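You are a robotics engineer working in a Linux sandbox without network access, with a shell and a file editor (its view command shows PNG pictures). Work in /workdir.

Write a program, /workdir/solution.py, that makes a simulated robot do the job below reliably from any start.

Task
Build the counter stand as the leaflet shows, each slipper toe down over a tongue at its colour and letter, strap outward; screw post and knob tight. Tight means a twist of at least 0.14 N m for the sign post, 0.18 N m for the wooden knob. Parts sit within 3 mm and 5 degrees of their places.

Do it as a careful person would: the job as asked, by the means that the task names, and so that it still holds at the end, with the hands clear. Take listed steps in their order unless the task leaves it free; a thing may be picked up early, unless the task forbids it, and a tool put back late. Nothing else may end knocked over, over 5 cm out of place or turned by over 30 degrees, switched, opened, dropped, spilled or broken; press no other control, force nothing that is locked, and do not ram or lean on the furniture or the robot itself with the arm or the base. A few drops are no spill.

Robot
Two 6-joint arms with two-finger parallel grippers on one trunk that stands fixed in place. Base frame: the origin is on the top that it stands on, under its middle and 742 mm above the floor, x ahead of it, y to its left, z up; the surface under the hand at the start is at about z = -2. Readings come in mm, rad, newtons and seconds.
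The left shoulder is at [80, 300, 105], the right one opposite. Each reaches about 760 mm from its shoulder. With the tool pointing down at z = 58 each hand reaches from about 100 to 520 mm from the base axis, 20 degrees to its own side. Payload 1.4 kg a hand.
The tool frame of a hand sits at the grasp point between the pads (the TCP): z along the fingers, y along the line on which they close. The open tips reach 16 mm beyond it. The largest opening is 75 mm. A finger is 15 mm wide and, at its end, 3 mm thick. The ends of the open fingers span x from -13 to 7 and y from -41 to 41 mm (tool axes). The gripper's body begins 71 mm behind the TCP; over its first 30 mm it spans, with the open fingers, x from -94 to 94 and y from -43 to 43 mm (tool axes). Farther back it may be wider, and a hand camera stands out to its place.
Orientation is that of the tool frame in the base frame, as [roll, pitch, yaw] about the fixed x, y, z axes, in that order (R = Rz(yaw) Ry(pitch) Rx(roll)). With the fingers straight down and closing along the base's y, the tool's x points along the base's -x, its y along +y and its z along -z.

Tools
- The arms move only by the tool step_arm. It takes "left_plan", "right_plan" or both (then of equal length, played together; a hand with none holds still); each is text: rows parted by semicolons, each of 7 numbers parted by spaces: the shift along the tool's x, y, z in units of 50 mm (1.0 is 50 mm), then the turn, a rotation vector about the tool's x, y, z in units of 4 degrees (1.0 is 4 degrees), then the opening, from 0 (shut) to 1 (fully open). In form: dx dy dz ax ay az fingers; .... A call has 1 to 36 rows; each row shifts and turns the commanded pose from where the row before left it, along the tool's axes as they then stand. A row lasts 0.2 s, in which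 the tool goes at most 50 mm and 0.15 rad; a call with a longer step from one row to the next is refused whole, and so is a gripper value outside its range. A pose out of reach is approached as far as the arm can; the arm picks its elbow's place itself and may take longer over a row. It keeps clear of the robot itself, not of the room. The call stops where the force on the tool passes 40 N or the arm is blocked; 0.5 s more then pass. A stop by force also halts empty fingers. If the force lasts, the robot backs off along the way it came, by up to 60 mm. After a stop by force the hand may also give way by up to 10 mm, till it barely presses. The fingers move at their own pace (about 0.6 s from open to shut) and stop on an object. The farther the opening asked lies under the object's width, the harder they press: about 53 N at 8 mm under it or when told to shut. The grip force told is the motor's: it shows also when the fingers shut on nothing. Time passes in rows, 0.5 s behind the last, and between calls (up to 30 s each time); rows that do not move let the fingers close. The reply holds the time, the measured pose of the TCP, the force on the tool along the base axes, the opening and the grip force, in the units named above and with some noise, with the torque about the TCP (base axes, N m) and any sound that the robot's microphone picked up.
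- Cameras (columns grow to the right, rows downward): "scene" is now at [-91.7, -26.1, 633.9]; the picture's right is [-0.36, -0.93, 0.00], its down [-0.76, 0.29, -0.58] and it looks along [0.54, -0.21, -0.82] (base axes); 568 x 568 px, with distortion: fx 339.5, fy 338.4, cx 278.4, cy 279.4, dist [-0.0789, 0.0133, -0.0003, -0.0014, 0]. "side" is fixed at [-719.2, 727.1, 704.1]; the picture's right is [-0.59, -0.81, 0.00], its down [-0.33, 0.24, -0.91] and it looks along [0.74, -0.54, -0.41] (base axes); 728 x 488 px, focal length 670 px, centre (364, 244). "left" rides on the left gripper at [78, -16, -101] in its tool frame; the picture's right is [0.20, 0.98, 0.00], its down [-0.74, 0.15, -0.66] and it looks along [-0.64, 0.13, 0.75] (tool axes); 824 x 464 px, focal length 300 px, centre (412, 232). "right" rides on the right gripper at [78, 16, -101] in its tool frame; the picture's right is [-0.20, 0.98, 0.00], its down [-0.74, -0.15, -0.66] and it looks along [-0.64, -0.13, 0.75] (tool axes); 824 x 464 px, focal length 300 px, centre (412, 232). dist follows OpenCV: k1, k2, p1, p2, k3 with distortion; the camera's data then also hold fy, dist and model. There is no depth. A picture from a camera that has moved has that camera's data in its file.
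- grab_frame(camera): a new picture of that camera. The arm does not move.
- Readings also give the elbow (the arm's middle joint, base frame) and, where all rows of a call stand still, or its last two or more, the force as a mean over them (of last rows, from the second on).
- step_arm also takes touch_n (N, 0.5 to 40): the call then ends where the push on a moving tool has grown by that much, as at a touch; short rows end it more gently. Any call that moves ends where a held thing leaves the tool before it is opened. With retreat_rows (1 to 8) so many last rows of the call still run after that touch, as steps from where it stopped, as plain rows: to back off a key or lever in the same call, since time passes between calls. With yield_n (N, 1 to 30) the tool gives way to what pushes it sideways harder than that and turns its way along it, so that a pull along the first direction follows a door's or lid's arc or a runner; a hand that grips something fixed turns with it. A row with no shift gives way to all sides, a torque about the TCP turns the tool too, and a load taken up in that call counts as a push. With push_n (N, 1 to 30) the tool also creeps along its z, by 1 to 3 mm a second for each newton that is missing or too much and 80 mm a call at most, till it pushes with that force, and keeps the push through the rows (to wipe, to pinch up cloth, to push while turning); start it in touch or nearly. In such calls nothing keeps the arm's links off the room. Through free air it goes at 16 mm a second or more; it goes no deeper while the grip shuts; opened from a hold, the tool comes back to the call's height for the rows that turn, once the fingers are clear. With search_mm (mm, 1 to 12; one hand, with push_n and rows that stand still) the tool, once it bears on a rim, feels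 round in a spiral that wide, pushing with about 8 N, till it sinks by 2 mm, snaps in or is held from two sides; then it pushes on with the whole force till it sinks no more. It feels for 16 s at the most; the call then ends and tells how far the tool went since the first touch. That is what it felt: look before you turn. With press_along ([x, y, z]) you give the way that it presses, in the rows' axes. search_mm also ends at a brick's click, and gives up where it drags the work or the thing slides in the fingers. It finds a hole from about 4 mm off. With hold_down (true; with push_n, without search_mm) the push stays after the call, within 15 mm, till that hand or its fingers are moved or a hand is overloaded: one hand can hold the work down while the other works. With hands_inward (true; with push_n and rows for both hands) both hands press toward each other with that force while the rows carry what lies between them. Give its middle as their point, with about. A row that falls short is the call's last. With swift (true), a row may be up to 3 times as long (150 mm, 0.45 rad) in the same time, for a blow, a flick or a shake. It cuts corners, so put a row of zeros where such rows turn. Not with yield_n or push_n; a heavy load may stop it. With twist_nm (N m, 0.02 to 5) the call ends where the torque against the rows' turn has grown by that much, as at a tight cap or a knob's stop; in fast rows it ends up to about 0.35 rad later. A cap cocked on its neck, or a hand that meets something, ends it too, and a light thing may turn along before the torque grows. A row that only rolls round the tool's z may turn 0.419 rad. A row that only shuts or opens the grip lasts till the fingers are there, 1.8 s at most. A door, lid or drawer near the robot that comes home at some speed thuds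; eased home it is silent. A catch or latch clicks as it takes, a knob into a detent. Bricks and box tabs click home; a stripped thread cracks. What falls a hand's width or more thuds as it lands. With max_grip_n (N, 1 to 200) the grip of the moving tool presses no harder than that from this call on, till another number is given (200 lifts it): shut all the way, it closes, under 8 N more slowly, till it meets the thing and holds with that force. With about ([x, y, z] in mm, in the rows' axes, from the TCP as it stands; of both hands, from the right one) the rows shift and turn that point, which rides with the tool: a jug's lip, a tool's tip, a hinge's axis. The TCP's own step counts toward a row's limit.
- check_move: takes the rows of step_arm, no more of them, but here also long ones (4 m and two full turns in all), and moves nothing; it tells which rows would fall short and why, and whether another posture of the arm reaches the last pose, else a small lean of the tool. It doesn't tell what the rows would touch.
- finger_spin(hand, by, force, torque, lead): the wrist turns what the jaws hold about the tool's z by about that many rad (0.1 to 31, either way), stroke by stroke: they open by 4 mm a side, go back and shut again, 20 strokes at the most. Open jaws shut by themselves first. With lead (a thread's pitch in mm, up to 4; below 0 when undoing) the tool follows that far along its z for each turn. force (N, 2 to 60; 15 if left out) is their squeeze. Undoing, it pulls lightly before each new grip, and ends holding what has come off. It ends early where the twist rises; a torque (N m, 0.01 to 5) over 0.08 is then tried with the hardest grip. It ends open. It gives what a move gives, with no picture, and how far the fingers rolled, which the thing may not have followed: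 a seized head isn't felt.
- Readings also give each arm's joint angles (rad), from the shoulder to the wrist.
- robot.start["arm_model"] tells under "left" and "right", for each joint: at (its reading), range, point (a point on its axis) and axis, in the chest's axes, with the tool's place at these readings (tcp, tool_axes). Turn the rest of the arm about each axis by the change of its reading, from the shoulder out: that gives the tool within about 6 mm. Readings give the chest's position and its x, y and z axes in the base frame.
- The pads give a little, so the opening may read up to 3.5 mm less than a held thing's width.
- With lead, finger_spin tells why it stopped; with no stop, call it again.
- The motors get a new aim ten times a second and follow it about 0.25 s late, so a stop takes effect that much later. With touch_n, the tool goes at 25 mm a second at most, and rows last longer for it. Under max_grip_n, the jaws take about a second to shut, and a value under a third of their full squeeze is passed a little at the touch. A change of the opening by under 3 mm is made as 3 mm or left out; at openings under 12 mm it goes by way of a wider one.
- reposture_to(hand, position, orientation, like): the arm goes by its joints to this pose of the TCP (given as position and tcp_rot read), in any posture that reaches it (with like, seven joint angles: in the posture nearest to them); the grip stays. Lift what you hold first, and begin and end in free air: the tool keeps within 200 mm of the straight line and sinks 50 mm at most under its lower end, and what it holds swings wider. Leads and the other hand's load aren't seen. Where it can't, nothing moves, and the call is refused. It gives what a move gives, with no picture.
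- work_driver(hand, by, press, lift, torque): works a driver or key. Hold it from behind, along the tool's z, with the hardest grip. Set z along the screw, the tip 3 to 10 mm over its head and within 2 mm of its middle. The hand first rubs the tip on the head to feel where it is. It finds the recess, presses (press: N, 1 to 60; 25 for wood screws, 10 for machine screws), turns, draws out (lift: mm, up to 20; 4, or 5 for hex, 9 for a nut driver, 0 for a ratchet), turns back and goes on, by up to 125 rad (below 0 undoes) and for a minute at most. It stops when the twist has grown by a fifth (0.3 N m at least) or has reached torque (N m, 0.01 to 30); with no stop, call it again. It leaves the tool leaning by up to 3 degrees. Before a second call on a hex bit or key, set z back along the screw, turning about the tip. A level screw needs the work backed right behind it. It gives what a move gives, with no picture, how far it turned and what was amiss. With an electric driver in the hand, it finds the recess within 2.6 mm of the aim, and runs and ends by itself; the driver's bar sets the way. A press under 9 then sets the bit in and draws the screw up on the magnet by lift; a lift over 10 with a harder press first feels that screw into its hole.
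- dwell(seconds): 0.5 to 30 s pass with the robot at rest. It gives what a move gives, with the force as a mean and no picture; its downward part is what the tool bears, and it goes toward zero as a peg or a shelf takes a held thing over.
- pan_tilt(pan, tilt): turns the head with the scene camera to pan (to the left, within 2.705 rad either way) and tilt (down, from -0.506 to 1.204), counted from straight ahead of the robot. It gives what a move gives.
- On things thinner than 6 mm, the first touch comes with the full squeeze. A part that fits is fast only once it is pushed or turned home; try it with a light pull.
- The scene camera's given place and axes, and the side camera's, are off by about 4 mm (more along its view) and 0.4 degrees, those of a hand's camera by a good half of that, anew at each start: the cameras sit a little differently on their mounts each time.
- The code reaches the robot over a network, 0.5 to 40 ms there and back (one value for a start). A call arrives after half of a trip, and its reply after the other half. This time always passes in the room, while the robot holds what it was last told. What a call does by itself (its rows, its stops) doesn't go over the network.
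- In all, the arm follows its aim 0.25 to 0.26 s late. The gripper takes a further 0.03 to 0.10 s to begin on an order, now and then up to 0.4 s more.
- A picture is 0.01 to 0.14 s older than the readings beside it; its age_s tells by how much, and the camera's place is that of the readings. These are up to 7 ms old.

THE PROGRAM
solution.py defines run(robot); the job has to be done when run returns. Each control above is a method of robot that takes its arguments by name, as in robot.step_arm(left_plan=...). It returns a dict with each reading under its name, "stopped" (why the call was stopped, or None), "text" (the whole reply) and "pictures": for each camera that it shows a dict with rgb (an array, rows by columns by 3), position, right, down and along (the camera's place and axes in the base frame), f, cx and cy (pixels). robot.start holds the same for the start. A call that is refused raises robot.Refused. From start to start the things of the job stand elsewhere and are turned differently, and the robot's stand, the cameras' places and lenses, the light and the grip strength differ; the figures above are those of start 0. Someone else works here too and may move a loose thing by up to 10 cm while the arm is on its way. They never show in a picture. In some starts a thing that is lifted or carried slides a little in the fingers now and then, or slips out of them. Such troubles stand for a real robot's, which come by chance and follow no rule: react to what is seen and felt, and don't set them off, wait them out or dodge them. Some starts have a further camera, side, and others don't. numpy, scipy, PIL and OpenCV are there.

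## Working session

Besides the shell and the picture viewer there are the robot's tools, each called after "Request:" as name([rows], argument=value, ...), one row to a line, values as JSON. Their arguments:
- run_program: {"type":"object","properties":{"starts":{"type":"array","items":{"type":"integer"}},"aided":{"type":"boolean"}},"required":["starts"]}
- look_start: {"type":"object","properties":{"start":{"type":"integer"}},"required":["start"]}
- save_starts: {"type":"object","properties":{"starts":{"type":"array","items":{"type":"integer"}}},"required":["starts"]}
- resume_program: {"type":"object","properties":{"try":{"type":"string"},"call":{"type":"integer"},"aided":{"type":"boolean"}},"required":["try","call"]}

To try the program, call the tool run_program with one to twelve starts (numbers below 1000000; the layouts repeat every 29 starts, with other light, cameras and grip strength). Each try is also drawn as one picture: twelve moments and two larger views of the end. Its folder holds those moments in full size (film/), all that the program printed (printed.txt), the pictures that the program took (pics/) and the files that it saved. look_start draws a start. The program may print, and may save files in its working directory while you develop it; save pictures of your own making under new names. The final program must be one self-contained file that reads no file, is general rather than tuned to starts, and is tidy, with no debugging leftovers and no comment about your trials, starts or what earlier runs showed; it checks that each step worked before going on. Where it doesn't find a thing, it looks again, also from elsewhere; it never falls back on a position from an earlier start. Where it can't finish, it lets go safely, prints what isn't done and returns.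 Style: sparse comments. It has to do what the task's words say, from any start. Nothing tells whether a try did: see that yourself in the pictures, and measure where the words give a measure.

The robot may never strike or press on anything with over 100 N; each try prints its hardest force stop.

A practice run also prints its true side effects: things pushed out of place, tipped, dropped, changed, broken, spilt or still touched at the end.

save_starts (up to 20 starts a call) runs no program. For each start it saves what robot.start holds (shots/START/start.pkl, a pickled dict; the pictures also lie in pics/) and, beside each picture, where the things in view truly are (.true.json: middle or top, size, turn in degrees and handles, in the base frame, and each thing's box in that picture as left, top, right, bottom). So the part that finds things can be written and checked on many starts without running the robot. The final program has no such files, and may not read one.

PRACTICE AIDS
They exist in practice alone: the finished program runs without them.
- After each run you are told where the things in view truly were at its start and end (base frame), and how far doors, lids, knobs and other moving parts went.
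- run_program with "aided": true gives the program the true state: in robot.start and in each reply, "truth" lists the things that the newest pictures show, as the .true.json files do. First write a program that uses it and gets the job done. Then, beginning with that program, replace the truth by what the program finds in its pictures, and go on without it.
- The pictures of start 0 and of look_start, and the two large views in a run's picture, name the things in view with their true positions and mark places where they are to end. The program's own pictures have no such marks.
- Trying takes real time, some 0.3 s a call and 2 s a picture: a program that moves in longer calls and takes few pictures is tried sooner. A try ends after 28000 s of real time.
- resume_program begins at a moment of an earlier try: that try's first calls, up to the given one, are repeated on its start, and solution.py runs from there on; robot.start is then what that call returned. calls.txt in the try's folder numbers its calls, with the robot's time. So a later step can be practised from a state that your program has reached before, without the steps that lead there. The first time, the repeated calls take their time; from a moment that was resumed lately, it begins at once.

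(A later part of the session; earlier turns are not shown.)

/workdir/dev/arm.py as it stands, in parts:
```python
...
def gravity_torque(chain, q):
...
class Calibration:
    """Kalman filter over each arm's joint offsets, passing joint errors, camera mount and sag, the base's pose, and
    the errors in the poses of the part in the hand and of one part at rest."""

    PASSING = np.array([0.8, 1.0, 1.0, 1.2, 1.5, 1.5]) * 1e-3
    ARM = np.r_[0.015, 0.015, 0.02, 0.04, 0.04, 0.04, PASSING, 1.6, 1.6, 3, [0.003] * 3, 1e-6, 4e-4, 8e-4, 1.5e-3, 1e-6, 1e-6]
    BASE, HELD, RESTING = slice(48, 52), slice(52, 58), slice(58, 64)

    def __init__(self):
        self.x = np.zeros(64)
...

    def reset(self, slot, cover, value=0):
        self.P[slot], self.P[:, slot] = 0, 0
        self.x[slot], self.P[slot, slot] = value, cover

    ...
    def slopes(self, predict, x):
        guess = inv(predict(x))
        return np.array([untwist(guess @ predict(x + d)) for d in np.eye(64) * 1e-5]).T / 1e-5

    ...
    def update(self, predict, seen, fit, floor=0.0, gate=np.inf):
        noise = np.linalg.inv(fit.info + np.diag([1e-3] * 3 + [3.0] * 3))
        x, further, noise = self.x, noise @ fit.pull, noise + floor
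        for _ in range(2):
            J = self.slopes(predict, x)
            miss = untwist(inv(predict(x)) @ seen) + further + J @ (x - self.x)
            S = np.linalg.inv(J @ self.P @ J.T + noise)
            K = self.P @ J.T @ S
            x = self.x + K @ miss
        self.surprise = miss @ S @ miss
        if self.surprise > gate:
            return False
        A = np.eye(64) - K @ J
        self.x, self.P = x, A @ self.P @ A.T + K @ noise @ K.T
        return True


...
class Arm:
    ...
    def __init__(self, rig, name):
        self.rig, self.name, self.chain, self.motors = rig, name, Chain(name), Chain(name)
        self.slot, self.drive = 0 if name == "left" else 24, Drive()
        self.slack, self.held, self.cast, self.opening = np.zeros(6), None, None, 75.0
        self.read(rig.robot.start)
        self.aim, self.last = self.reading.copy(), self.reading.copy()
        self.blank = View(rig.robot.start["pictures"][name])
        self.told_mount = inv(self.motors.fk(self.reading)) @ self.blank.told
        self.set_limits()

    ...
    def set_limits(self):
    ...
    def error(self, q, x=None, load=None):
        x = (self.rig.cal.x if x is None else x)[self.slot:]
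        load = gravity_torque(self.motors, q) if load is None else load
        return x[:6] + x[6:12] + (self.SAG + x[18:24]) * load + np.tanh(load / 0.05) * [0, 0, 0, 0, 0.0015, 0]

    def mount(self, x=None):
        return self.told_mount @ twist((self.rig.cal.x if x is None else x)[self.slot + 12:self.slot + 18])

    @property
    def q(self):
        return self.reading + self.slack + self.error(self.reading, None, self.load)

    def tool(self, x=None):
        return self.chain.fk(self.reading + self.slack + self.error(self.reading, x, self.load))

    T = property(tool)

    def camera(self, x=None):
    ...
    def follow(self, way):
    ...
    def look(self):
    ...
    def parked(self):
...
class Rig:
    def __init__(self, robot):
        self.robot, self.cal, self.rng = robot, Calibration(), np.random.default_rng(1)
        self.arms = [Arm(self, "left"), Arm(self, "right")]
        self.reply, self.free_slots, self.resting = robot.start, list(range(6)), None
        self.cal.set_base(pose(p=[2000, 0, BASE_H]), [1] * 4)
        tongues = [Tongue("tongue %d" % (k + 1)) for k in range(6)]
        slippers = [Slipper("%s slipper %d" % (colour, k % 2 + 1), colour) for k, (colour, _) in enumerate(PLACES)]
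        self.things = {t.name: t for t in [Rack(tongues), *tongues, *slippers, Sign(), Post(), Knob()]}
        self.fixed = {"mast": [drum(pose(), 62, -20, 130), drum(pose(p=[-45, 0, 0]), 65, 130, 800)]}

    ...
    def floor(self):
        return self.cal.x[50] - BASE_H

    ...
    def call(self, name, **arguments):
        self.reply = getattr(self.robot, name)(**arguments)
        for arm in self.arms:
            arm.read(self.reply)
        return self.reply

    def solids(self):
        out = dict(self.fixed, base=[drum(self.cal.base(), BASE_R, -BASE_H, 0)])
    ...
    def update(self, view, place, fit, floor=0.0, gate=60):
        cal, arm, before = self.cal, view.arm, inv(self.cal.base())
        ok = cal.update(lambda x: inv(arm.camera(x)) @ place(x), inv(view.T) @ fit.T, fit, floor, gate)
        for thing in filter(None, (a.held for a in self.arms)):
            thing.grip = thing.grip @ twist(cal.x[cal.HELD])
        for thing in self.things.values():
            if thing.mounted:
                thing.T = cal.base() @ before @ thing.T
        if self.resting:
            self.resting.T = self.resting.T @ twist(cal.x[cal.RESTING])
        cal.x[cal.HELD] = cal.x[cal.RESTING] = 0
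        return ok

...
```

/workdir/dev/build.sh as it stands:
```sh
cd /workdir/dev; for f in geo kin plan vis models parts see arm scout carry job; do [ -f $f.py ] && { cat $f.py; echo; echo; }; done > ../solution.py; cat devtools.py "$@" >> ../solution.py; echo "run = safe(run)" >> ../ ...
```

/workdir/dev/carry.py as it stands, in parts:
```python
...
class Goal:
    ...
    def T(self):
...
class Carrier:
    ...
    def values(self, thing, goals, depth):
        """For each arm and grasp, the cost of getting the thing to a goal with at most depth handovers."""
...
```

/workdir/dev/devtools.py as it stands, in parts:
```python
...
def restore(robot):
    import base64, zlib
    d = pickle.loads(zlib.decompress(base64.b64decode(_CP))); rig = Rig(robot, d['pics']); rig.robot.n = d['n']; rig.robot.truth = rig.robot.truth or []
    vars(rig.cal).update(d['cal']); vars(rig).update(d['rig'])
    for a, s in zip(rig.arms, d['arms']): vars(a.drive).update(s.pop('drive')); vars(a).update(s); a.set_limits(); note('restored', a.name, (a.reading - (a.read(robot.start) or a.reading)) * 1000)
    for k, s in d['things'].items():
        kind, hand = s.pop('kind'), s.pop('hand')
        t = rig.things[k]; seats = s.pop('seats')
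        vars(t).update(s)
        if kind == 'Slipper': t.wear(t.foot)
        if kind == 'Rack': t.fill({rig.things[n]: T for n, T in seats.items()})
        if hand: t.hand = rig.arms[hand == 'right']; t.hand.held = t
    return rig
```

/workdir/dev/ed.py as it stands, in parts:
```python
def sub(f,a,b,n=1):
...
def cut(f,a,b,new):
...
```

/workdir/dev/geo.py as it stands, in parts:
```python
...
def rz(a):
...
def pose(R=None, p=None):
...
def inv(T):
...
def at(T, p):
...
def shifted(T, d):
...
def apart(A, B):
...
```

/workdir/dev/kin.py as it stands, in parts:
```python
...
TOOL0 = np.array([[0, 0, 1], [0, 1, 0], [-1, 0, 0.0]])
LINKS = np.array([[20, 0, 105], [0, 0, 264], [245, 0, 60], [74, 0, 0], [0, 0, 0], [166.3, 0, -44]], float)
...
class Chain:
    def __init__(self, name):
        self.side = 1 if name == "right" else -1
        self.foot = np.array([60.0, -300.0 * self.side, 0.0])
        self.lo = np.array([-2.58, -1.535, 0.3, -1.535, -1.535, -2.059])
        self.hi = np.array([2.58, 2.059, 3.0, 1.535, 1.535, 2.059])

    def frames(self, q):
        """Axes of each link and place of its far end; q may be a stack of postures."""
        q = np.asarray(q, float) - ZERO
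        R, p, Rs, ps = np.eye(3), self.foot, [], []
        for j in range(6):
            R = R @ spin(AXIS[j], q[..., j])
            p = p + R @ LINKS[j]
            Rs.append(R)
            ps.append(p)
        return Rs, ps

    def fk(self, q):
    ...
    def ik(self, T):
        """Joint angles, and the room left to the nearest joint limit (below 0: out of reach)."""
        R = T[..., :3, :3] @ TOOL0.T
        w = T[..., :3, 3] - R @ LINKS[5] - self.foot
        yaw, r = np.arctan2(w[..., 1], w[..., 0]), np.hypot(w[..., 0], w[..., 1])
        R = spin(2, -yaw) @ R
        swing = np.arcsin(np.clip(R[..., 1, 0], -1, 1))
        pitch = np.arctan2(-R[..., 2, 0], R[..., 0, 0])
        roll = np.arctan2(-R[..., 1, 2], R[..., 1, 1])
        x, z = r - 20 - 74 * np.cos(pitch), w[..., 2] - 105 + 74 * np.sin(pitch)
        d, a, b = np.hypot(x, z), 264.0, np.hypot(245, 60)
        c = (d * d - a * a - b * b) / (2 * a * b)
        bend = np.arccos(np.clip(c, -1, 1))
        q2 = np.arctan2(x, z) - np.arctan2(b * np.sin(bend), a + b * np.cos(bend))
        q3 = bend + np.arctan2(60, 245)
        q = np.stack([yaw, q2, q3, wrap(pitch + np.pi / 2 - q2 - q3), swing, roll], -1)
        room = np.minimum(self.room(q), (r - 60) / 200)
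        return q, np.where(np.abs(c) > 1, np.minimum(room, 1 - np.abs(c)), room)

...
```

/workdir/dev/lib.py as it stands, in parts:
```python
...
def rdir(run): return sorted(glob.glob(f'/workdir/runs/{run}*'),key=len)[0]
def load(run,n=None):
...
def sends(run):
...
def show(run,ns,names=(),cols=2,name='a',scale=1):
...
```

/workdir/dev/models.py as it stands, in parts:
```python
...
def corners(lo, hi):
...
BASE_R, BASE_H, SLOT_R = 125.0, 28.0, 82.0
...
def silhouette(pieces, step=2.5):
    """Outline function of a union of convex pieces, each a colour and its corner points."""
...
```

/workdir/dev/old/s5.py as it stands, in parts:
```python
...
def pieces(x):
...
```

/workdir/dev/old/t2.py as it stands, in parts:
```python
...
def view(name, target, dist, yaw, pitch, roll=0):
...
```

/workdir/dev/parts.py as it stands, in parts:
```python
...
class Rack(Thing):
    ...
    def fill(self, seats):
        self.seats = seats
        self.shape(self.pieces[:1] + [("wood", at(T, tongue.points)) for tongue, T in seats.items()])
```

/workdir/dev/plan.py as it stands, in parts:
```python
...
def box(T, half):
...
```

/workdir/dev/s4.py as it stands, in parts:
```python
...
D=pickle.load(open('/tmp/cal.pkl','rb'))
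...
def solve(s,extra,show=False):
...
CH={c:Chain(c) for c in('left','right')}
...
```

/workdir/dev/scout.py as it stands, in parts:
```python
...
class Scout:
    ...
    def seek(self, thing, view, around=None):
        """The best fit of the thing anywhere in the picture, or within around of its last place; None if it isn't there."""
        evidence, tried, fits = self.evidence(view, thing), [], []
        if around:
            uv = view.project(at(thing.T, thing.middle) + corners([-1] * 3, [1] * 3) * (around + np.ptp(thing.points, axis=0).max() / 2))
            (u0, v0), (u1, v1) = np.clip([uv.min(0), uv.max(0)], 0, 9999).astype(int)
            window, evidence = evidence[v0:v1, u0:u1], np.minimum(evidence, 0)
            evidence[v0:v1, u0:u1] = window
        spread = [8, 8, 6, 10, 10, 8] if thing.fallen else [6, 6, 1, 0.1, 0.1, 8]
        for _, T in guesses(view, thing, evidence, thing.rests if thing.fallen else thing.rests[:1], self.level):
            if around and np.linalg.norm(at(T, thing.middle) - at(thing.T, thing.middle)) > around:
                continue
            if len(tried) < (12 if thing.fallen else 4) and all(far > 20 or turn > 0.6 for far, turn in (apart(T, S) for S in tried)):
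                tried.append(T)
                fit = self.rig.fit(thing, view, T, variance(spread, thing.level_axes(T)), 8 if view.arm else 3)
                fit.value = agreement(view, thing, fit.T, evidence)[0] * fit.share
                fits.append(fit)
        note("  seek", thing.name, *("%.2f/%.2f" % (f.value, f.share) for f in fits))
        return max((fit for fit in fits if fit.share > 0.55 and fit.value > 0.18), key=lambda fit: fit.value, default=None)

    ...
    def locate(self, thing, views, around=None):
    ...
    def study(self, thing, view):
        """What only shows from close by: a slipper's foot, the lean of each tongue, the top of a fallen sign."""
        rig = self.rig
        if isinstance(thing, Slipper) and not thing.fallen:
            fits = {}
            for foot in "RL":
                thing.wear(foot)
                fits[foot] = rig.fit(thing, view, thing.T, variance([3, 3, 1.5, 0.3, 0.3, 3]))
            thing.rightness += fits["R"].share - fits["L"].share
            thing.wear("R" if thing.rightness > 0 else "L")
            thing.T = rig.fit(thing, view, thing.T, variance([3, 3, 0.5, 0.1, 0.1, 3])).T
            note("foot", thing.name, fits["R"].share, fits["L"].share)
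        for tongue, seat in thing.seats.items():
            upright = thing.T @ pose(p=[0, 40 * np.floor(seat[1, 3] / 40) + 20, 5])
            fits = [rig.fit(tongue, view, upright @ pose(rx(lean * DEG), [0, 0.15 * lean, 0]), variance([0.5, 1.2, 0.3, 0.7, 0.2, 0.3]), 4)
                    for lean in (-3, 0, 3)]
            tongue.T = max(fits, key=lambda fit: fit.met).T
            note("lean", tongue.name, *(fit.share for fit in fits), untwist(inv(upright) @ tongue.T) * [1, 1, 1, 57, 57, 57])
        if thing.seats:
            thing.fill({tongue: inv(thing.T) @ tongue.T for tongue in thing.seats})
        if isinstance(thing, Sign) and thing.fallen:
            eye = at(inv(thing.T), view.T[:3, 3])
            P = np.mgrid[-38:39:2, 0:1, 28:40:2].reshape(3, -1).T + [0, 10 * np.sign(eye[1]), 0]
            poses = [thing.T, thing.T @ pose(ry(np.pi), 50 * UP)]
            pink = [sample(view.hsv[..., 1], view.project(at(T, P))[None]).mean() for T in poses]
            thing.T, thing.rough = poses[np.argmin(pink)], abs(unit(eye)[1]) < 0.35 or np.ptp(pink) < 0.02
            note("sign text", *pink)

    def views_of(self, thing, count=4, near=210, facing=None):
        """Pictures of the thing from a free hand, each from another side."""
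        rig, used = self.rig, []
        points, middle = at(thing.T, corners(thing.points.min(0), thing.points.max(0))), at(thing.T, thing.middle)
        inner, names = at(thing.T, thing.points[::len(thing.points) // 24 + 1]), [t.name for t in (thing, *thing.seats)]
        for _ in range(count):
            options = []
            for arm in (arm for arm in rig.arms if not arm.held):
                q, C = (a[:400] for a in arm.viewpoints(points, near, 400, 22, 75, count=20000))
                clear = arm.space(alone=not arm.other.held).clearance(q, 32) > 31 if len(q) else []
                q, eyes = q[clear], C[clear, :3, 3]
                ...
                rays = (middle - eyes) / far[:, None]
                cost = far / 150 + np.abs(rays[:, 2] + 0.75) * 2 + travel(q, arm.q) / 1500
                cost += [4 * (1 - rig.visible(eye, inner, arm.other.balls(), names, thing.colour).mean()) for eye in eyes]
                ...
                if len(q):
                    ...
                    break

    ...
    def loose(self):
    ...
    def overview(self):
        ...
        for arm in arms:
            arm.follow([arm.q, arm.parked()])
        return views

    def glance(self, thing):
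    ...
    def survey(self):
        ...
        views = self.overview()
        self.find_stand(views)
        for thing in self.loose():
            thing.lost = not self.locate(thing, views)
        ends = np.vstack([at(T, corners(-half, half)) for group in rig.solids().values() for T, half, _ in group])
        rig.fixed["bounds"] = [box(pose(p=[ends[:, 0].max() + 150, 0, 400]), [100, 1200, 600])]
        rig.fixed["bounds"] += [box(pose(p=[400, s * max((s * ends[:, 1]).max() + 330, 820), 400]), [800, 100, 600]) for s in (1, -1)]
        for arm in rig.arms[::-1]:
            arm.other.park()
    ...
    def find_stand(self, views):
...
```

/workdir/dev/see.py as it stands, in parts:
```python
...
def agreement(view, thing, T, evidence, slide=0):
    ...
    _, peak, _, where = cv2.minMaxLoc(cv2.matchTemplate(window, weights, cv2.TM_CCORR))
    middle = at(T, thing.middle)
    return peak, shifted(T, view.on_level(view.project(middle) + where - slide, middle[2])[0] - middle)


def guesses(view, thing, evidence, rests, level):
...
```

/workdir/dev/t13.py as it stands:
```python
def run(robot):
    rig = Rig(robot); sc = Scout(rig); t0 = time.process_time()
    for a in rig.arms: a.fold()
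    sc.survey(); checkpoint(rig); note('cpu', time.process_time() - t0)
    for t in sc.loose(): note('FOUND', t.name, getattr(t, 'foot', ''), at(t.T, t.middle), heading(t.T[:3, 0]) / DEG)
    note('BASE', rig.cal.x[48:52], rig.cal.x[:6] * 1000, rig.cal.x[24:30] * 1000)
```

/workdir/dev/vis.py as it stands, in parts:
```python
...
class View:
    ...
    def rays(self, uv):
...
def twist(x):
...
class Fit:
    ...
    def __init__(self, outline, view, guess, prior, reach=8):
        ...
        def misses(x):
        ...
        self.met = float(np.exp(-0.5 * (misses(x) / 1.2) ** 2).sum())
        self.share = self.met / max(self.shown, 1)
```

```bash
cd /workdir/dev; python3 - <<'E'
from s4 import *
D[20]=[o for k,o in enumerate(D[20]) if k!=6]
np.set_printoptions(precision=1)
for s in D: solve(s,['foot'],True)
for s in (1,10,20,23):
    d=pickle.load(open(f'/workdir/shots/{s}/start.pkl','rb')); print(d['chest position'],d['chest axes'],[d['arm_model'][a]['joints'][0]['point'] if 'joints' in d['arm_model'][a] else list(d['arm_model'][a]) for a in('left','right')])
E
```

```text
1 [ 5.5 -9.4 -1.4 -1.8] [ 1.  1.  1.  1.  1.  3.  1.  5.  4.  3.  1.  7.  8.  2.  4.  3.  0. 11.  2.]
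   off [ -9.9  -4.4  14.5 -71.8 -36.1 -12.6] [-13.8  -3.6   2.9  13.5 -27.4  44.8]
   mount [-0.1  0.1 -0.4 -0.6 -1.4  0.3] [ 0.   0.1 -0.1  0.6  0.8  0.2]
   sag [ 0.  -0.1  0.2  0.1  0.  -0. ] [ 0.  -0.1  0.1 -0.5  0.  -0. ]
   foot [ -1.6   1.8   0.3   5.6 -13.8   0. ] [ 1.6 -1.8 -0.3 -2.6 -4.5 -0. ]
10 [-5.9  8.5  1.8  0.8] [ 1.  1.  1.  1.  1.  3.  1. 10.  2.  3.  1.  1.  0.  1.  4.  1.  1.  1.  2.  1.  0.  1.]
   off [  3.3  22.5 -20.6  64.5  43.3  56.9] [10.  -4.3 -2.8 18.9  4.2 24.9]
   mount [ 0.  -0.   0.1  5.2  0.2  0.3] [ 0.1  0.4 -0.   2.2  1.6 -0.3]
   sag [ 0.  -0.2  0.1  0.7  0.  -0. ] [ 0.   0.  -0.1  1.4  0.   0. ]
   foot [  0.9  -1.3   0.1   2.9 -17.1   0. ] [-0.9  1.3 -0.1  0.3 -5.2  0. ]
20 [ 8.2 -3.7 -0.6 -2.8] [  6.   2.   1.   1.   8.   7.  10.   1.   3.   7.   1.   1.   2.   2.   1. 115.   1.   2.   2.   4.   2.   2.   1.]
   off [-23.   -5.1   3.  -92.2  -7.5  59.2] [ -8.4  -6.4   0.3 -22.1 -51.5  40.9]
   mount [-0.2  0.7 -0.3 -2.7 -0.6  3.2] [ 0.   0.1 -0.1 -1.5  1.2  0.6]
   sag [ 0.   0.6  0.  -0.6  0.   0. ] [ 0.   0.1  0.3  1.7  0.  -0. ]
   foot [ -2.1  -1.    0.5  -3.6 -12.9  -0. ] [ 2.1  1.  -0.5 -1.4 -5.4  0. ]
23 [2.3 4.2 1.4 1. ] [0. 1. 1. 2. 3. 2. 2. 2. 2. 7. 2. 2. 3. 1. 1. 1. 2. 1. 1. 0. 2.]
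   off [  3.7  12.7   3.1  -0.6   1.5 -48.7] [-8.5  4.5  1.7 -6.9 47.3 15.7]
   mount [-0.2  0.3 -0.2 -0.5 -2.2  0.5] [ 0.1 -0.1 -0.  -1.7  1.5 -0.6]
   sag [ 0.   0.1 -0.2  0.6  0.   0. ] [0.  0.1 0.  0.5 0.  0. ]
   foot [ -0.3   2.9   0.    0.1 -26.    0. ] [  0.3  -2.9  -0.   -4.9 -17.7  -0. ]
[-0.1, 0.2, 105.0] [[1.0, 0.0, 0.0], [0.0, 1.0, 0.0], [0.0, 0.0, 1.0]] [['at', 'range', 'point', 'axis', 'slides', 'tcp', 'tool_axes'], ['at', 'range', 'point', 'axis', 'slides', 'tcp', 'tool_axes']]
[-0.0, -0.0, 104.9] [[1.0, 0.0, 0.0], [0.0, 1.0, 0.0], [0.0, 0.0, 1.0]] [['at', 'range', 'point', 'axis', 'slides', 'tcp', 'tool_axes'], ['at', 'range', 'point', 'axis', 'slides', 'tcp', 'tool_axes']]
[-0.2, -0.2, 105.1] [[1.0, 0.0, 0.0], [0.0, 1.0, 0.0], [0.0, 0.0, 1.0]] [['at', 'range', 'point', 'axis', 'slides', 'tcp', 'tool_axes'], ['at', 'range', 'point', 'axis', 'slides', 'tcp', 'tool_axes']]
[-0.2, 0.0, 104.9] [[1.0, 0.0, 0.0], [0.0, 1.0, 0.0], [0.0, 0.0, 1.0]] [['at', 'range', 'point', 'axis', 'slides', 'tcp', 'tool_axes'], ['at', 'range', 'point', 'axis', 'slides', 'tcp', 'tool_axes']]
```

```bash
cd /workdir/dev
python3 - <<'E'
from ed import *
sub('kin.py','''        self.lo = np''','''        self.stance = pose(p=self.foot)
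        self.lo = np''')
sub('kin.py','R, p, Rs, ps = np.eye(3), self.foot, [], []','R, p, Rs, ps = self.stance[:3, :3], self.stance[:3, 3], [], []')
sub('kin.py','''        R = T[..., :3, :3] @ TOOL0.T
        w = T[..., :3, 3] - R @ LINKS[5] - self.foot
''','''        T = inv(self.stance) @ T
        R = T[..., :3, :3] @ TOOL0.T
        w = T[..., :3, 3] - R @ LINKS[5]
''')
cut('arm.py','    """Kalman filter over','    def reset','''    """Kalman filter over each arm's joint offsets, passing joint errors, camera mount, sag and stance, the base's
    pose, and the errors in the poses of the part in the hand and of one part at rest."""

    PASSING = np.array([0.8, 1.0, 1.0, 1.2, 1.5, 1.5]) * 1e-3
    ARM = np.r_[0.015, 0.015, 0.02, 0.05, 0.04, 0.04, PASSING, 1.6, 1.6, 3, [0.003] * 3, 0, 4e-4, 8e-4, 1.5e-3, 0, 0,
                2, 2, 1.5, 0.007, 0.016, 0]
    BASE, HELD, RESTING = slice(60, 64), slice(64, 70), slice(70, 76)

    def __init__(self):
        self.x = np.zeros(76)
        self.P = np.diag(np.r_[self.ARM, self.ARM, np.zeros(16)] ** 2)

    def base(self, x=None):
        x = (self.x if x is None else x)[self.BASE]
        return pose(rz(x[3]), x[:3])

''')
sub('arm.py','np.eye(64) * 1e-5','np.eye(len(x)) * 1e-5')
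sub('arm.py','np.eye(64) - K','np.eye(len(x)) - K')
sub('arm.py','0 if name == "left" else 24','0 if name == "left" else 30')
sub('arm.py','''        return self.chain.fk(self.reading + self.slack + self.error(self.reading, x, self.load))
''','''        T = self.motors.fk(self.reading + self.slack + self.error(self.reading, x, self.load))
        return self.stance(x) @ shifted(T, -self.chain.foot)
''')
sub('arm.py','''    @property
    def q(self):''','''    def stance(self, x=None):
        return shifted(twist((self.rig.cal.x if x is None else x)[self.slot + 24:self.slot + 30]), self.chain.foot)

    @property
    def q(self):''')
sub('arm.py','return self.cal.x[50] - BASE_H','return self.cal.base()[2, 3] - BASE_H')
sub('arm.py','''        for thing in filter(None, (a.held for a in self.arms)):
            thing.grip = thing.grip @ twist(cal.x[cal.HELD])
''','''        for arm in self.arms:
            arm.chain.stance = arm.stance()
            if arm.held:
                arm.held.grip = arm.held.grip @ twist(cal.x[cal.HELD])
''')
sub('arm.py','cal, arm, before = self.cal, view.arm, inv(self.cal.base())','cal, before = self.cal, inv(self.cal.base())')
sub('arm.py','ok = cal.update(lambda x: inv(arm.camera(x))','ok = cal.update(lambda x: inv(view.arm.camera(x))')
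sub('arm.py','''65, 130, 800)]}''','''65, 130, 800)],
                      "plates": [box(pose(p=[61, y, 0]), [43, 80, 18]) for y in (-265, 265)]}''')
sub('devtools.py','a.set_limits();','a.set_limits(); a.chain.stance = a.stance();')
sub('vis.py','''        self.share = self.met / max(self.shown, 1)
''','''        self.share = self.met / max(self.shown, 1)
        self.sharp = float(np.exp(-0.5 * (misses(x) / 0.6) ** 2).sum()) / max(self.shown, 1)
''')
sub('parts.py','''for tongue, T in seats.items()])
''','''for tongue, T in seats.items()])
        self.outline = silhouette(self.pieces[:1] + [(None, at(T, corners([-19, -5, 15], [19, 5, 122]))) for T in seats.values()])
''')
sub('scout.py','fits["R"].share - fits["L"].share','fits["R"].sharp - fits["L"].sharp')
sub('scout.py','fits["R"].share, fits["L"].share)','fits["R"].sharp, fits["L"].sharp, thing.T[:3, 3], view.T[:3, 3] - thing.T[:3, 3])')
sub('scout.py','near, 400, 22, 75, count','near, 400, 22, 85, count')
sub('scout.py','np.abs(rays[:, 2] + 0.75) * 2','np.abs(rays[:, 2] + steep) * 3')
sub('scout.py','''        rig, used = self.rig, []
''','''        rig, used, steep = self.rig, [], 0.92 if isinstance(thing, Slipper) and not thing.mounted else 0.7
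''')
sub('scout.py','''            arm.follow([arm.q, arm.parked()])
        return views
''','''            arm.follow([arm.q, arm.parked()])
        return views + [arm.look() for arm in arms]
''')
sub('scout.py','''        self.find_stand(views)
        for thing in self.loose():
            thing.lost = not self.locate(thing, views)
''','''        self.find_stand(views[:3])
        for thing in self.loose():
            thing.lost, thing.rough = not self.locate(thing, views[:3]), True
        for thing in self.loose():
            thing.lost, thing.rough = thing.lost and not self.locate(thing, views[3:]), True
''')
cut('scout.py','''        rig.fixed["bounds"] += ''','''        for arm in rig.arms[::-1]''','''        for s in (1, -1):
            edge = max((s * ends[:, 1]).max(), 350)
            rig.fixed["bounds"] += [box(pose(p=[400, s * (edge + far), 0]), [800, 300, high]) for far, high in ((470, 120), (700, 900))]
''')
sub('scout.py','''            if around and np.linalg.norm(at(T, thing.middle) - at(thing.T, thing.middle)) > around:
                continue
''','''            middle = at(T, thing.middle)
            if around and np.linalg.norm(middle - at(thing.T, thing.middle)) > around or any(np.linalg.norm(middle - p) < 55 for p in taken):
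                continue
''')
sub('scout.py','''        spread = [8, 8, 6''','''        taken = [at(t.T, t.middle) for t in self.loose() if t.colour == thing.colour and t.rough and not t.lost and t is not thing]
        spread = [8, 8, 6''')
sub('t13.py','rig.cal.x[48:52], rig.cal.x[:6] * 1000, rig.cal.x[24:30] * 1000','rig.cal.x[60:64], rig.cal.x[27:29] * 1000, rig.cal.x[57:59] * 1000')
E
sh build.sh t13.py
```

```text
(no output)
```

Request:
run_program(starts=[1,10,20,23], aided=true)

```text
start 1: the program ran to its end; ended at 230 s after 143 calls; force stops 0; side effects: none; picture: runs/020_start1/film.png
truly, at the start (base frame, mm): stand base middle [402.0, 194.0, 11.0], turned 11.0 degrees; small orange right-foot slipper middle [387.0, -178.0, 15.0], turned -23.0 degrees; small orange left-foot slipper middle [394.0, 549.0, 15.0], turned 179.0 degrees; small purple right-foot slipper middle [42.0, 567.0, 15.0], turned -154.0 degrees; small purple left-foot slipper middle [590.0, -61.0, 15.0], turned 14.0 degrees; small teal right-foot slipper middle [231.0, -197.0, 15.0], turned -21.0 degrees; small teal left-foot slipper middle [234.0, 571.0, 15.0], turned -175.0 degrees; wooden tongue middle [135.0, 380.0, 57.0], turned -89.0 degrees; wooden tongue middle [169.0, 381.0, 57.0], turned -89.0 degrees; wooden tongue middle [209.0, 381.0, 57.0], turned -89.0 degrees; wooden tongue middle [255.0, 382.0, 57.0], turned -89.0 degrees; wooden tongue middle [295.0, 383.0, 57.0], turned -89.0 degrees; wooden tongue middle [329.0, 384.0, 57.0], turned -89.0 degrees; stand sign middle [156.0, 1.0, 16.0], turned 61.0 degrees; sign post middle [449.0, -10.0, 131.0], turned -81.0 degrees; wooden knob middle [159.0, 97.0, 5.0], turned 61.0 degrees
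truly, at the end (base frame, mm): stand base middle [402.0, 194.0, 11.0], turned 11.0 degrees; small orange right-foot slipper middle [387.0, -178.0, 15.0], turned -23.0 degrees; small orange left-foot slipper middle [394.0, 549.0, 15.0], turned 179.0 degrees; small purple right-foot slipper middle [42.0, 567.0, 15.0], turned -154.0 degrees; small purple left-foot slipper middle [590.0, -61.0, 15.0], turned 14.0 degrees; small teal right-foot slipper middle [231.0, -197.0, 15.0], turned -21.0 degrees; small teal left-foot slipper middle [234.0, 571.0, 15.0], turned -175.0 degrees; wooden tongue middle [135.0, 380.0, 57.0], turned -89.0 degrees; wooden tongue middle [169.0, 381.0, 57.0], turned -89.0 degrees; wooden tongue middle [209.0, 381.0, 57.0], turned -89.0 degrees; wooden tongue middle [255.0, 382.0, 57.0], turned -89.0 degrees; wooden tongue middle [295.0, 383.0, 57.0], turned -89.0 degrees; wooden tongue middle [329.0, 384.0, 57.0], turned -89.0 degrees; stand sign middle [156.0, 1.0, 16.0], turned 61.0 degrees; sign post middle [449.0, -10.0, 131.0], turned -81.0 degrees; wooden knob middle [159.0, 97.0, 5.0], turned 61.0 degrees

start 10: the program ran to its end; ended at 147 s after 89 calls; force stops 0; side effects: none; picture: runs/020_start10/film.png
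truly, at the start (base frame, mm): stand base middle [551.0, -207.0, 18.0], turned 7.0 degrees; small orange right-foot slipper middle [373.0, -504.0, 22.0], turned 16.0 degrees; small orange left-foot slipper middle [445.0, 118.0, 22.0], turned -178.0 degrees; small purple right-foot slipper middle [183.0, 143.0, 22.0], turned 13.0 degrees; small purple left-foot slipper middle [608.0, -578.0, 22.0], turned 98.0 degrees; small teal right-foot slipper middle [170.0, -653.0, 22.0], turned 46.0 degrees; small teal left-foot slipper middle [324.0, 134.0, 22.0], turned -173.0 degrees; wooden tongue middle [173.0, -116.0, 64.0], turned -74.0 degrees; wooden tongue middle [205.0, -107.0, 64.0], turned -74.0 degrees; wooden tongue middle [244.0, -95.0, 64.0], turned -74.0 degrees; wooden tongue middle [288.0, -82.0, 64.0], turned -74.0 degrees; wooden tongue middle [326.0, -71.0, 64.0], turned -74.0 degrees; wooden tongue middle [359.0, -61.0, 64.0], turned -74.0 degrees; stand sign middle [253.0, -234.0, 23.0], turned -140.0 degrees; sign post middle [579.0, -414.0, 137.0], turned -73.0 degrees; wooden knob middle [277.0, -340.0, 12.0], turned 154.0 degrees
truly, at the end (base frame, mm): stand base middle [551.0, -207.0, 18.0], turned 7.0 degrees; small orange right-foot slipper middle [373.0, -504.0, 22.0], turned 16.0 degrees; small orange left-foot slipper middle [445.0, 118.0, 22.0], turned -178.0 degrees; small purple right-foot slipper middle [183.0, 143.0, 22.0], turned 13.0 degrees; small purple left-foot slipper middle [608.0, -578.0, 22.0], turned 98.0 degrees; small teal right-foot slipper middle [170.0, -653.0, 22.0], turned 46.0 degrees; small teal left-foot slipper middle [324.0, 134.0, 22.0], turned -173.0 degrees; wooden tongue middle [173.0, -116.0, 64.0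], turned -74.0 degrees; wooden tongue middle [205.0, -107.0, 64.0], turned -74.0 degrees; wooden tongue middle [244.0, -95.0, 64.0], turned -74.0 degrees; wooden tongue middle [288.0, -82.0, 64.0], turned -74.0 degrees; wooden tongue middle [326.0, -71.0, 64.0], turned -74.0 degrees; wooden tongue middle [359.0, -61.0, 64.0], turned -74.0 degrees; stand sign middle [253.0, -234.0, 23.0], turned -140.0 degrees; sign post middle [579.0, -414.0, 137.0], turned -73.0 degrees; wooden knob middle [277.0, -340.0, 12.0], turned 154.0 degrees

start 20: the program ran to its end; ended at 186 s after 115 calls; force stops 0; side effects: none; picture: runs/020_start20/film.png
truly, at the start (base frame, mm): stand base middle [279.0, -208.0, 15.0], turned -16.0 degrees; small orange right-foot slipper middle [297.0, -601.0, 19.0], turned -7.0 degrees; small orange left-foot slipper middle [471.0, 128.0, 19.0], turned 167.0 degrees; small purple right-foot slipper middle [230.0, 144.0, 19.0], turned 169.0 degrees; small purple left-foot slipper middle [467.0, -647.0, 19.0], turned 141.0 degrees; small teal right-foot slipper middle [55.0, -567.0, 19.0], turned 63.0 degrees; small teal left-foot slipper middle [338.0, 140.0, 19.0], turned -169.0 degrees; wooden tongue middle [286.0, 1.0, 62.0], turned -99.0 degrees; wooden tongue middle [319.0, -4.0, 62.0], turned -99.0 degrees; wooden tongue middle [359.0, -10.0, 62.0], turned -99.0 degrees; wooden tongue middle [404.0, -17.0, 62.0], turned -99.0 degrees; wooden tongue middle [444.0, -23.0, 62.0], turned -99.0 degrees; wooden tongue middle [477.0, -29.0, 62.0], turned -99.0 degrees; stand sign middle [557.0, -250.0, 20.0], turned 111.0 degrees; sign post middle [486.0, -448.0, 135.0], turned -121.0 degrees; wooden knob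 middle [140.0, -423.0, 9.0], turned 16.0 degrees
truly, at the end (base frame, mm): stand base middle [279.0, -208.0, 15.0], turned -16.0 degrees; small orange right-foot slipper middle [297.0, -601.0, 19.0], turned -7.0 degrees; small orange left-foot slipper middle [471.0, 128.0, 19.0], turned 167.0 degrees; small purple right-foot slipper middle [230.0, 144.0, 19.0], turned 169.0 degrees; small purple left-foot slipper middle [467.0, -647.0, 19.0], turned 141.0 degrees; small teal right-foot slipper middle [55.0, -567.0, 19.0], turned 63.0 degrees; small teal left-foot slipper middle [338.0, 140.0, 19.0], turned -169.0 degrees; wooden tongue middle [286.0, 1.0, 62.0], turned -99.0 degrees; wooden tongue middle [319.0, -4.0, 62.0], turned -99.0 degrees; wooden tongue middle [359.0, -10.0, 62.0], turned -99.0 degrees; wooden tongue middle [404.0, -17.0, 62.0], turned -99.0 degrees; wooden tongue middle [444.0, -23.0, 62.0], turned -99.0 degrees; wooden tongue middle [477.0, -29.0, 62.0], turned -99.0 degrees; stand sign middle [557.0, -250.0, 20.0], turned 111.0 degrees; sign post middle [486.0, -448.0, 135.0], turned -121.0 degrees; wooden knob middle [140.0, -423.0, 9.0], turned 16.0 degrees

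start 23: the program ran to its end; ended at 223 s after 139 calls; force stops 0; side effects: none; picture: runs/020_start23/film.png
truly, at the start (base frame, mm): stand base middle [368.0, 265.0, 19.0], turned 90.0 degrees; small orange right-foot slipper middle [361.0, -62.0, 23.0], turned 16.0 degrees; small orange left-foot slipper middle [444.0, 635.0, 23.0], turned 175.0 degrees; small purple right-foot slipper middle [67.0, 586.0, 23.0], turned -92.0 degrees; small purple left-foot slipper middle [474.0, -212.0, 23.0], turned -80.0 degrees; small teal right-foot slipper middle [103.0, -113.0, 23.0], turned -178.0 degrees; small teal left-foot slipper middle [255.0, 603.0, 23.0], turned 175.0 degrees; wooden tongue middle [178.0, 438.0, 65.0], turned -87.0 degrees; wooden tongue middle [218.0, 440.0, 65.0], turned -87.0 degrees; wooden tongue middle [264.0, 443.0, 65.0], turned -87.0 degrees; wooden tongue middle [304.0, 445.0, 65.0], turned -87.0 degrees; wooden tongue middle [338.0, 446.0, 65.0], turned -87.0 degrees; stand sign middle [141.0, 121.0, 24.0], turned -72.0 degrees; sign post middle [572.0, 81.0, 138.0], turned -110.0 degrees; wooden knob middle [484.0, 97.0, 13.0], turned -149.0 degrees; tongue rack middle [241.0, 442.0, 10.0], turned -87.0 degrees
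truly, at the end (base frame, mm): stand base middle [368.0, 265.0, 19.0], turned 90.0 degrees; small orange right-foot slipper middle [361.0, -62.0, 23.0], turned 16.0 degrees; small orange left-foot slipper middle [444.0, 635.0, 23.0], turned 175.0 degrees; small purple right-foot slipper middle [67.0, 586.0, 23.0], turned -92.0 degrees; small purple left-foot slipper middle [474.0, -212.0, 23.0], turned -80.0 degrees; small teal right-foot slipper middle [103.0, -113.0, 23.0], turned -178.0 degrees; small teal left-foot slipper middle [255.0, 603.0, 23.0], turned 175.0 degrees; wooden tongue middle [178.0, 438.0, 65.0], turned -87.0 degrees; wooden tongue middle [218.0, 440.0, 65.0], turned -87.0 degrees; wooden tongue middle [264.0, 443.0, 65.0], turned -87.0 degrees; wooden tongue middle [304.0, 445.0, 65.0], turned -87.0 degrees; wooden tongue middle [338.0, 446.0, 65.0], turned -87.0 degrees; stand sign middle [141.0, 121.0, 24.0], turned -72.0 degrees; sign post middle [572.0, 81.0, 138.0], turned -110.0 degrees; wooden knob middle [484.0, 97.0, 13.0], turned -149.0 degrees; peg block middle [572.0, 81.0, 12.0], turned -110.0 degrees
```

```bash
cd /workdir/dev; for r in 1 10 20 23; do for a in left right; do grep "base $a" ../runs/020_start$r/log.txt | awk '$5>25{printf "%s%d ", ($4=="True"?"":"x"), $NF} END{print ""}'; done; grep "foot\|BASE\|cpu" ../runs/020_start$r/log.txt | cut -c8-; done; grep "FOUND\|lean" ../runs/020_start1/log.txt | cut -c8-;  grep "seek\|pic" ../runs/020_start1/log.txt | sed -n '52,$p' | cut -c8-70 | tr -s ' ' | tr '\n' ';'
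```

```text
4 4 7 3 3 0 1 2 2 2 
1 4 4 3 1 0 5 2 2 11 1 
foot purple slipper 1 0.43 0.87 [590.7 -73.3 -8.5] [-66.6 -24.0 234.4]
foot purple slipper 2 0.74 0.51 [56.8 565.6 -8.8] [-80.7 17.2 221.7]
foot teal slipper 1 0.66 0.36 [228.6 -203.7 -9.5] [-26.1 99.0 216.7]
foot teal slipper 2 0.53 0.85 [249.9 565.9 -8.9] [58.5 -29.8 220.7]
foot orange slipper 1 0.91 0.39 [385.4 -185.9 -9.4] [-93.4 -4.6 210.3]
foot orange slipper 2 0.41 0.90 [407.8 541.1 -9.1] [-103.8 19.9 228.1]
cpu 21.81
BASE [408.9 185.7 18.7 0.2] [6.0 -15.2] [-0.4 -6.2]
10 10 5 0 1 1 3 0 
7 1 4 3 3 0 
foot purple slipper 1 0.40 0.82 [606.6 -567.0 -0.0] [-2.7 49.5 232.0]
foot purple slipper 2 0.86 0.49 [171.3 149.4 0.6] [80.0 -19.8 230.5]
foot teal slipper 1 0.48 0.91 [314.1 140.7 0.5] [-54.6 -28.6 236.5]
foot teal slipper 2 0.73 0.48 [169.0 -649.2 0.8] [77.1 35.8 228.3]
foot orange slipper 1 0.83 0.56 [369.9 -495.5 -0.0] [34.0 75.0 232.7]
foot orange slipper 2 0.49 0.94 [434.1 127.4 0.2] [-86.3 -36.6 239.6]
cpu 15.36
BASE [545.0 -196.5 28.3 0.1] [1.5 -14.8] [-0.5 -4.5]
10 x179 1 3 12 5 2 7 
2 2 7 2 7 10 
foot purple slipper 1 0.44 0.88 [463.9 -661.4 -6.8] [-106.4 14.6 225.1]
foot purple slipper 2 0.77 0.47 [244.5 137.8 -6.4] [-65.5 57.7 217.1]
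foot teal slipper 1 0.46 0.85 [355.0 131.2 -7.9] [-44.1 -72.5 219.4]
foot teal slipper 2 0.74 0.52 [51.7 -572.3 -7.5] [170.4 122.9 362.8]
foot teal slipper 2 0.70 0.51 [50.9 -570.8 -6.7] [78.0 51.0 213.8]
foot orange slipper 1 0.83 0.50 [294.5 -612.0 -5.9] [61.4 27.1 222.2]
foot orange slipper 2 0.46 0.91 [485.5 116.4 -7.4] [-41.2 -58.0 235.3]
cpu 16.36
BASE [285.8 -215.9 20.9 -0.3] [0.5 -13.1] [-1.8 -1.6]
3 4 13 4 4 3 1 1 3 
0 6 1 2 12 4 1 2 8 
foot teal slipper 2 0.72 0.86 [247.9 604.9 -0.6] [9.8 -313.0 260.2]
foot teal slipper 1 0.73 0.63 [100.8 -113.3 -0.9] [322.5 -176.9 227.6]
foot purple slipper 1 0.43 0.93 [472.3 -209.2 -0.9] [-49.0 -81.0 227.6]
foot purple slipper 2 0.80 0.63 [58.5 587.6 -0.6] [193.5 -53.7 371.3]
foot purple slipper 2 0.86 0.47 [59.7 586.7 0.6] [22.0 -80.9 221.2]
foot orange slipper 1 0.94 0.43 [357.2 -60.5 0.4] [-4.1 -64.8 218.7]
foot orange slipper 2 0.43 0.90 [438.3 637.0 -0.4] [-95.4 -41.3 214.6]
cpu 21.04
BASE [362.9 267.1 27.6 1.6] [0.3 -27.2] [-4.1 -17.8]
lean tongue 1 0.89 0.44 0.00 [-0.0 -0.4 -0.1 -3.0 -0.0 -0.1]
lean tongue 2 0.00 0.00 0.96 [-0.4 0.2 -0.1 3.0 -0.1 -0.0]
lean tongue 3 0.00 0.00 0.95 [-0.3 0.3 -0.1 3.0 -0.1 -0.0]
lean tongue 4 0.96 0.12 0.00 [-0.1 -0.0 -0.0 -2.9 -0.0 0.0]
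lean tongue 5 0.87 0.00 0.00 [-0.2 -0.5 -0.0 -3.0 -0.0 -0.0]
lean tongue 6 0.03 0.59 0.94 [0.3 0.0 -0.0 3.0 0.1 0.0]
FOUND rack  [243.1 377.6 53.8] -90.11
FOUND purple slipper 1 L [590.7 -73.4 15.5] 12.63
FOUND purple slipper 2 R [56.7 565.7 15.3] -155.78
FOUND teal slipper 1 R [228.6 -203.7 14.5] -22.28
FOUND teal slipper 2 L [249.9 566.0 15.2] -175.77
FOUND orange slipper 1 R [385.4 -186.0 14.7] -24.95
FOUND orange slipper 2 L [407.9 541.2 15.0] 178.53
FOUND sign  [158.2 -2.1 16.0] -120.66
FOUND post  [451.9 -19.1 99.2] 0.69
FOUND knob  [163.3 94.9 4.3] 1.92
 pic 67 left ; seek rack 0.72/0.94 0.73/0.94 0.02/0.07 0.02/0.07; pic 70 right ; seek purple slipper 1 0.58/0.62 0.27/0.32 0.02/0.07 0.03/0.10; pic 80 scene ; pic 82 scene ; pic 84 scene ; pic 89 left ; pic 90 right ; seek purple slipper 2; seek purple slipper 2; seek purple slipper 2; seek purple slipper 2; seek purple slipper 2; pic 93 right ; seek purple slipper 2; pic 96 right ; seek purple slipper 2; pic 99 left ; seek purple slipper 2; pic 102 right ; seek purple slipper 2; pic 105 left ; seek purple slipper 2; pic 108 left ; seek purple slipper 2; pic 111 left ; seek purple slipper 2; pic 114 left ; seek purple slipper 2; pic 119 right ; seek purple slipper 2 0.82/0.87 0.46/0.54 0.09/0.18 0.09/0.14; pic 122 left ; seek purple slipper 2 0.75/0.86 0.29/0.37 0.06/0.17 0.01/0.04; pic 125 right ; seek teal slipper 1 0.77/0.80 0.32/0.40 0.02/0.06 0.01/0.03; pic 128 left ; seek teal slipper 2 0.62/0.67 0.29/0.35 0.02/0.06 0.02/0.05; pic 131 right ; seek post; seek orange slipper 1 0.94/0.97 0.21/0.26 0.12/0.16 0.02/0.06; pic 134 left ; seek sign 0.65/0.99 0.65/0.99 0.13/0.40 0.13/0.40; seek knob 0.38/0.85; seek orange slipper 2 0.59/0.64 0.32/0.39 0.04/0.08 0.03/0.06; pic 137 right ; seek sign 0.82/0.93 0.82/0.93 0.37/0.58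 0.37/0.58; pic 140 right ; seek post 0.91/0.96; pic 143 right ; seek knob 0.82/0.87;
```

```bash
cd /workdir/dev; grep -B1 "base left False [0-9][0-9]" ../runs/020_start20/log.txt; python3 - <<'E'
from s4 import *
np.set_printoptions(precision=3)
for k in (5,6,7,16): o=D[20][k]; print(o['n'],o['q'],o['sl'],gravity_torque(CH['left'],o['q']))
S=sends('019_start20')
for n in (D[20][6]['n'],D[20][16]['n']):
    x=[x for x in S if x['n']<n][-1]; print((x['aim']-x['reading'])*1e3,x['F'],x['aims'][-1]-x['aims'][-3])
show('019_start20',[D[20][6]['n'],D[20][16]['n']])
E
```

```text
  85.5   pic 52 left 
  85.5   base left False 263 0.98 [-0.01 -0.00 0.03 -0.02 -0.00 -0.00 0.02] 179.20
47 [-1.048  0.714  1.122  0.641 -0.019 -1.765] [ 1.    -1.     1.     1.    -0.486  1.   ] [ 0.    11.976  6.406  1.273  0.026  0.012]
50 [-1.023  1.009  0.566  1.19  -0.405  1.894] [-1. -1.  1. -1.  1. -1.] [ 0.    12.997  5.796  0.863  0.236 -0.01 ]
53 [-1.239  0.788  0.639  1.244  0.124  1.649] [ 1.  1. -1. -1. -1.  1.] [ 0.    11.714  5.68   1.01  -0.094 -0.009]
120 [-0.8    0.791  0.78   0.958 -1.08  -1.22 ] [ 1. -1.  1.  1.  1.  1.] [ 0.    11.959  5.908  0.981  0.505  0.016]
[  3.75   -3.609  28.118 -13.267  -8.257   7.705] [-9.1 11.1 -4. ] [ 0.     0.005 -0.01   0.01  -0.008  0.072]
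[ -5.9     5.013  17.     -4.243 -15.133  -0.839] [ 1.4 -0.9  1.5] [-0.041  0.026 -0.014 -0.006 -0.022 -0.023]
```

View /workdir/v/a.jpg

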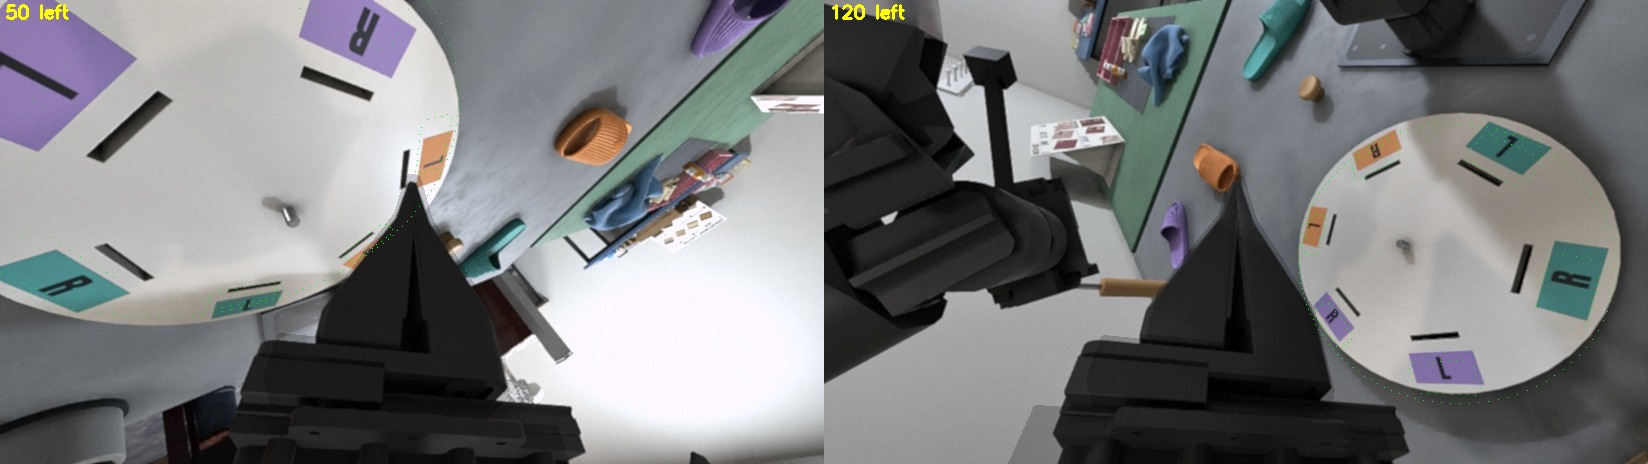

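```bash
cd /workdir/dev; python3 - <<'E'
from s4 import *
np.set_printoptions(precision=1)
for s in (20,1):
  L=[o for o in D[s] if o['c']=='left']
  print([(o['n'],)+tuple(np.round(np.array(apart(L[0]['mount'],o['mount']))*[1,1000],1).tolist()) for o in L])
# per-view joint residuals
import s4
d=D[20]; L=[o for o in d if o['c']=='left']
cp=pickle.load(open(glob.glob(rdir('020_start20')+'/cp*.pkl')[0],'rb')); x=cp['cal']['x']; ch=Chain('left'); ch.stance=shifted(twist(x[24:30]),ch.foot); B=pose(rz(x[63]),x[60:63]); M=cp['arms'][0]['told_mount']@twist(x[12:18])
for o in L:
    q=ch.ik(B@inv(o['M'])@inv(M))[0]; ld=gravity_torque(CH['left'],o['q'])
    print(o['n'],o['q'],o['sl'],(q-o['q']-x[:6]-(Arm.SAG+x[18:24])*ld)*1e3)
E
```

```text
[(47, 0.0, 0.0), (50, 0.6, 2.8), (53, 0.6, 2.7), (56, 0.4, 2.8), (60, 0.4, 2.2), (63, 0.2, 1.7), (67, 0.4, 2.0), (76, 0.4, 1.5), (103, 0.3, 2.2), (120, 0.5, 1.1), (126, 0.5, 1.9), (135, 0.2, 1.2), (147, 0.5, 1.7), (173, 0.4, 1.7)]
[(48, 0.0, 0.0), (52, 0.3, 1.8), (55, 0.2, 0.8), (58, 0.4, 2.0), (61, 0.4, 1.8), (64, 0.6, 1.7), (70, 0.2, 1.2), (76, 0.3, 1.7), (101, 0.3, 2.6), (125, 0.4, 2.2), (128, 0.6, 1.9), (139, 0.3, 1.1), (142, 0.4, 0.9)]
47 [-1.   0.7  1.1  0.6 -0.  -1.8] [ 1.  -1.   1.   1.  -0.5  1. ] [ 2.4 -0.2 -1.5  1.1 -0.3  1.6]
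50 [-1.   1.   0.6  1.2 -0.4  1.9] [-1. -1.  1. -1.  1. -1.] [  14.6   64.6 -114.3   59.7   -5.9   12.4]
53 [-1.2  0.8  0.6  1.2  0.1  1.6] [ 1.  1. -1. -1. -1.  1.] [ -1.1   6.9 -11.6   8.6   1.9  -1.2]
56 [-1.4  0.4  2.1 -0.4  0.5  1.9] [ 1.  1. -1.  1. -1. -1.] [ 1.9  1.4  1.1 -1.5 -1.3  0.5]
60 [-1.3  0.4  2.6 -1.2  0.7 -1.9] [ 1. -1. -1.  1.  1.  1.] [ 3.4 -1.7  1.4  2.3  2.3 -2.2]
63 [-1.   0.5  1.6  0.4 -0.7 -0.2] [-1. -1.  1. -1.  1. -1.] [-2.3 -2.9  2.2 -1.9  2.8 -1.6]
67 [-0.2  0.5  1.8  0.8 -1.1 -1.6] [-1. -1. -1. -1.  1.  1.] [-3.6  3.6 -3.4  2.1  1.2  2.2]
76 [-0.2  0.4  1.9  0.2 -1.1 -2. ] [ 1.  1. -1.  1.  1.  1.] [ 1.5  3.5 -2.7  0.3  2.3  0.3]
103 [-0.7  0.6  1.   1.4 -0.1  1.1] [ 1. -1.  1. -1.  1. -1.] [ 0.5 -2.   2.4  1.4  0.  -2.6]
120 [-0.8  0.8  0.8  1.  -1.1 -1.2] [ 1. -1.  1.  1.  1.  1.] [ 15.4  43.7 -68.1  40.1  -5.4  14.2]
126 [-0.1  0.5  1.8  1.1 -1.3 -1.5] [-1.  1. -1. -1.  1.  1.] [-3.7  5.3 -6.2  5.4  2.9  5.4]
135 [-0.3  0.2  1.9  1.2 -1.4 -1. ] [ 1.  1. -1. -1.  1. -1.] [ 2.2  7.5 -9.2 15.   2.4 10.5]
147 [-0.2  0.4  2.   0.4 -1.  -1.9] [-1. -1. -1.  1.  1.  1.] [-3.6  3.8 -1.7 -2.9  1.1 -0.9]
173 [-0.2  0.5  1.7  1.1 -1.2 -1.5] [ 1. -1.  1.  1.  1. -1.] [ 1.4  3.4 -3.2  4.8  3.2  3.7]
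```

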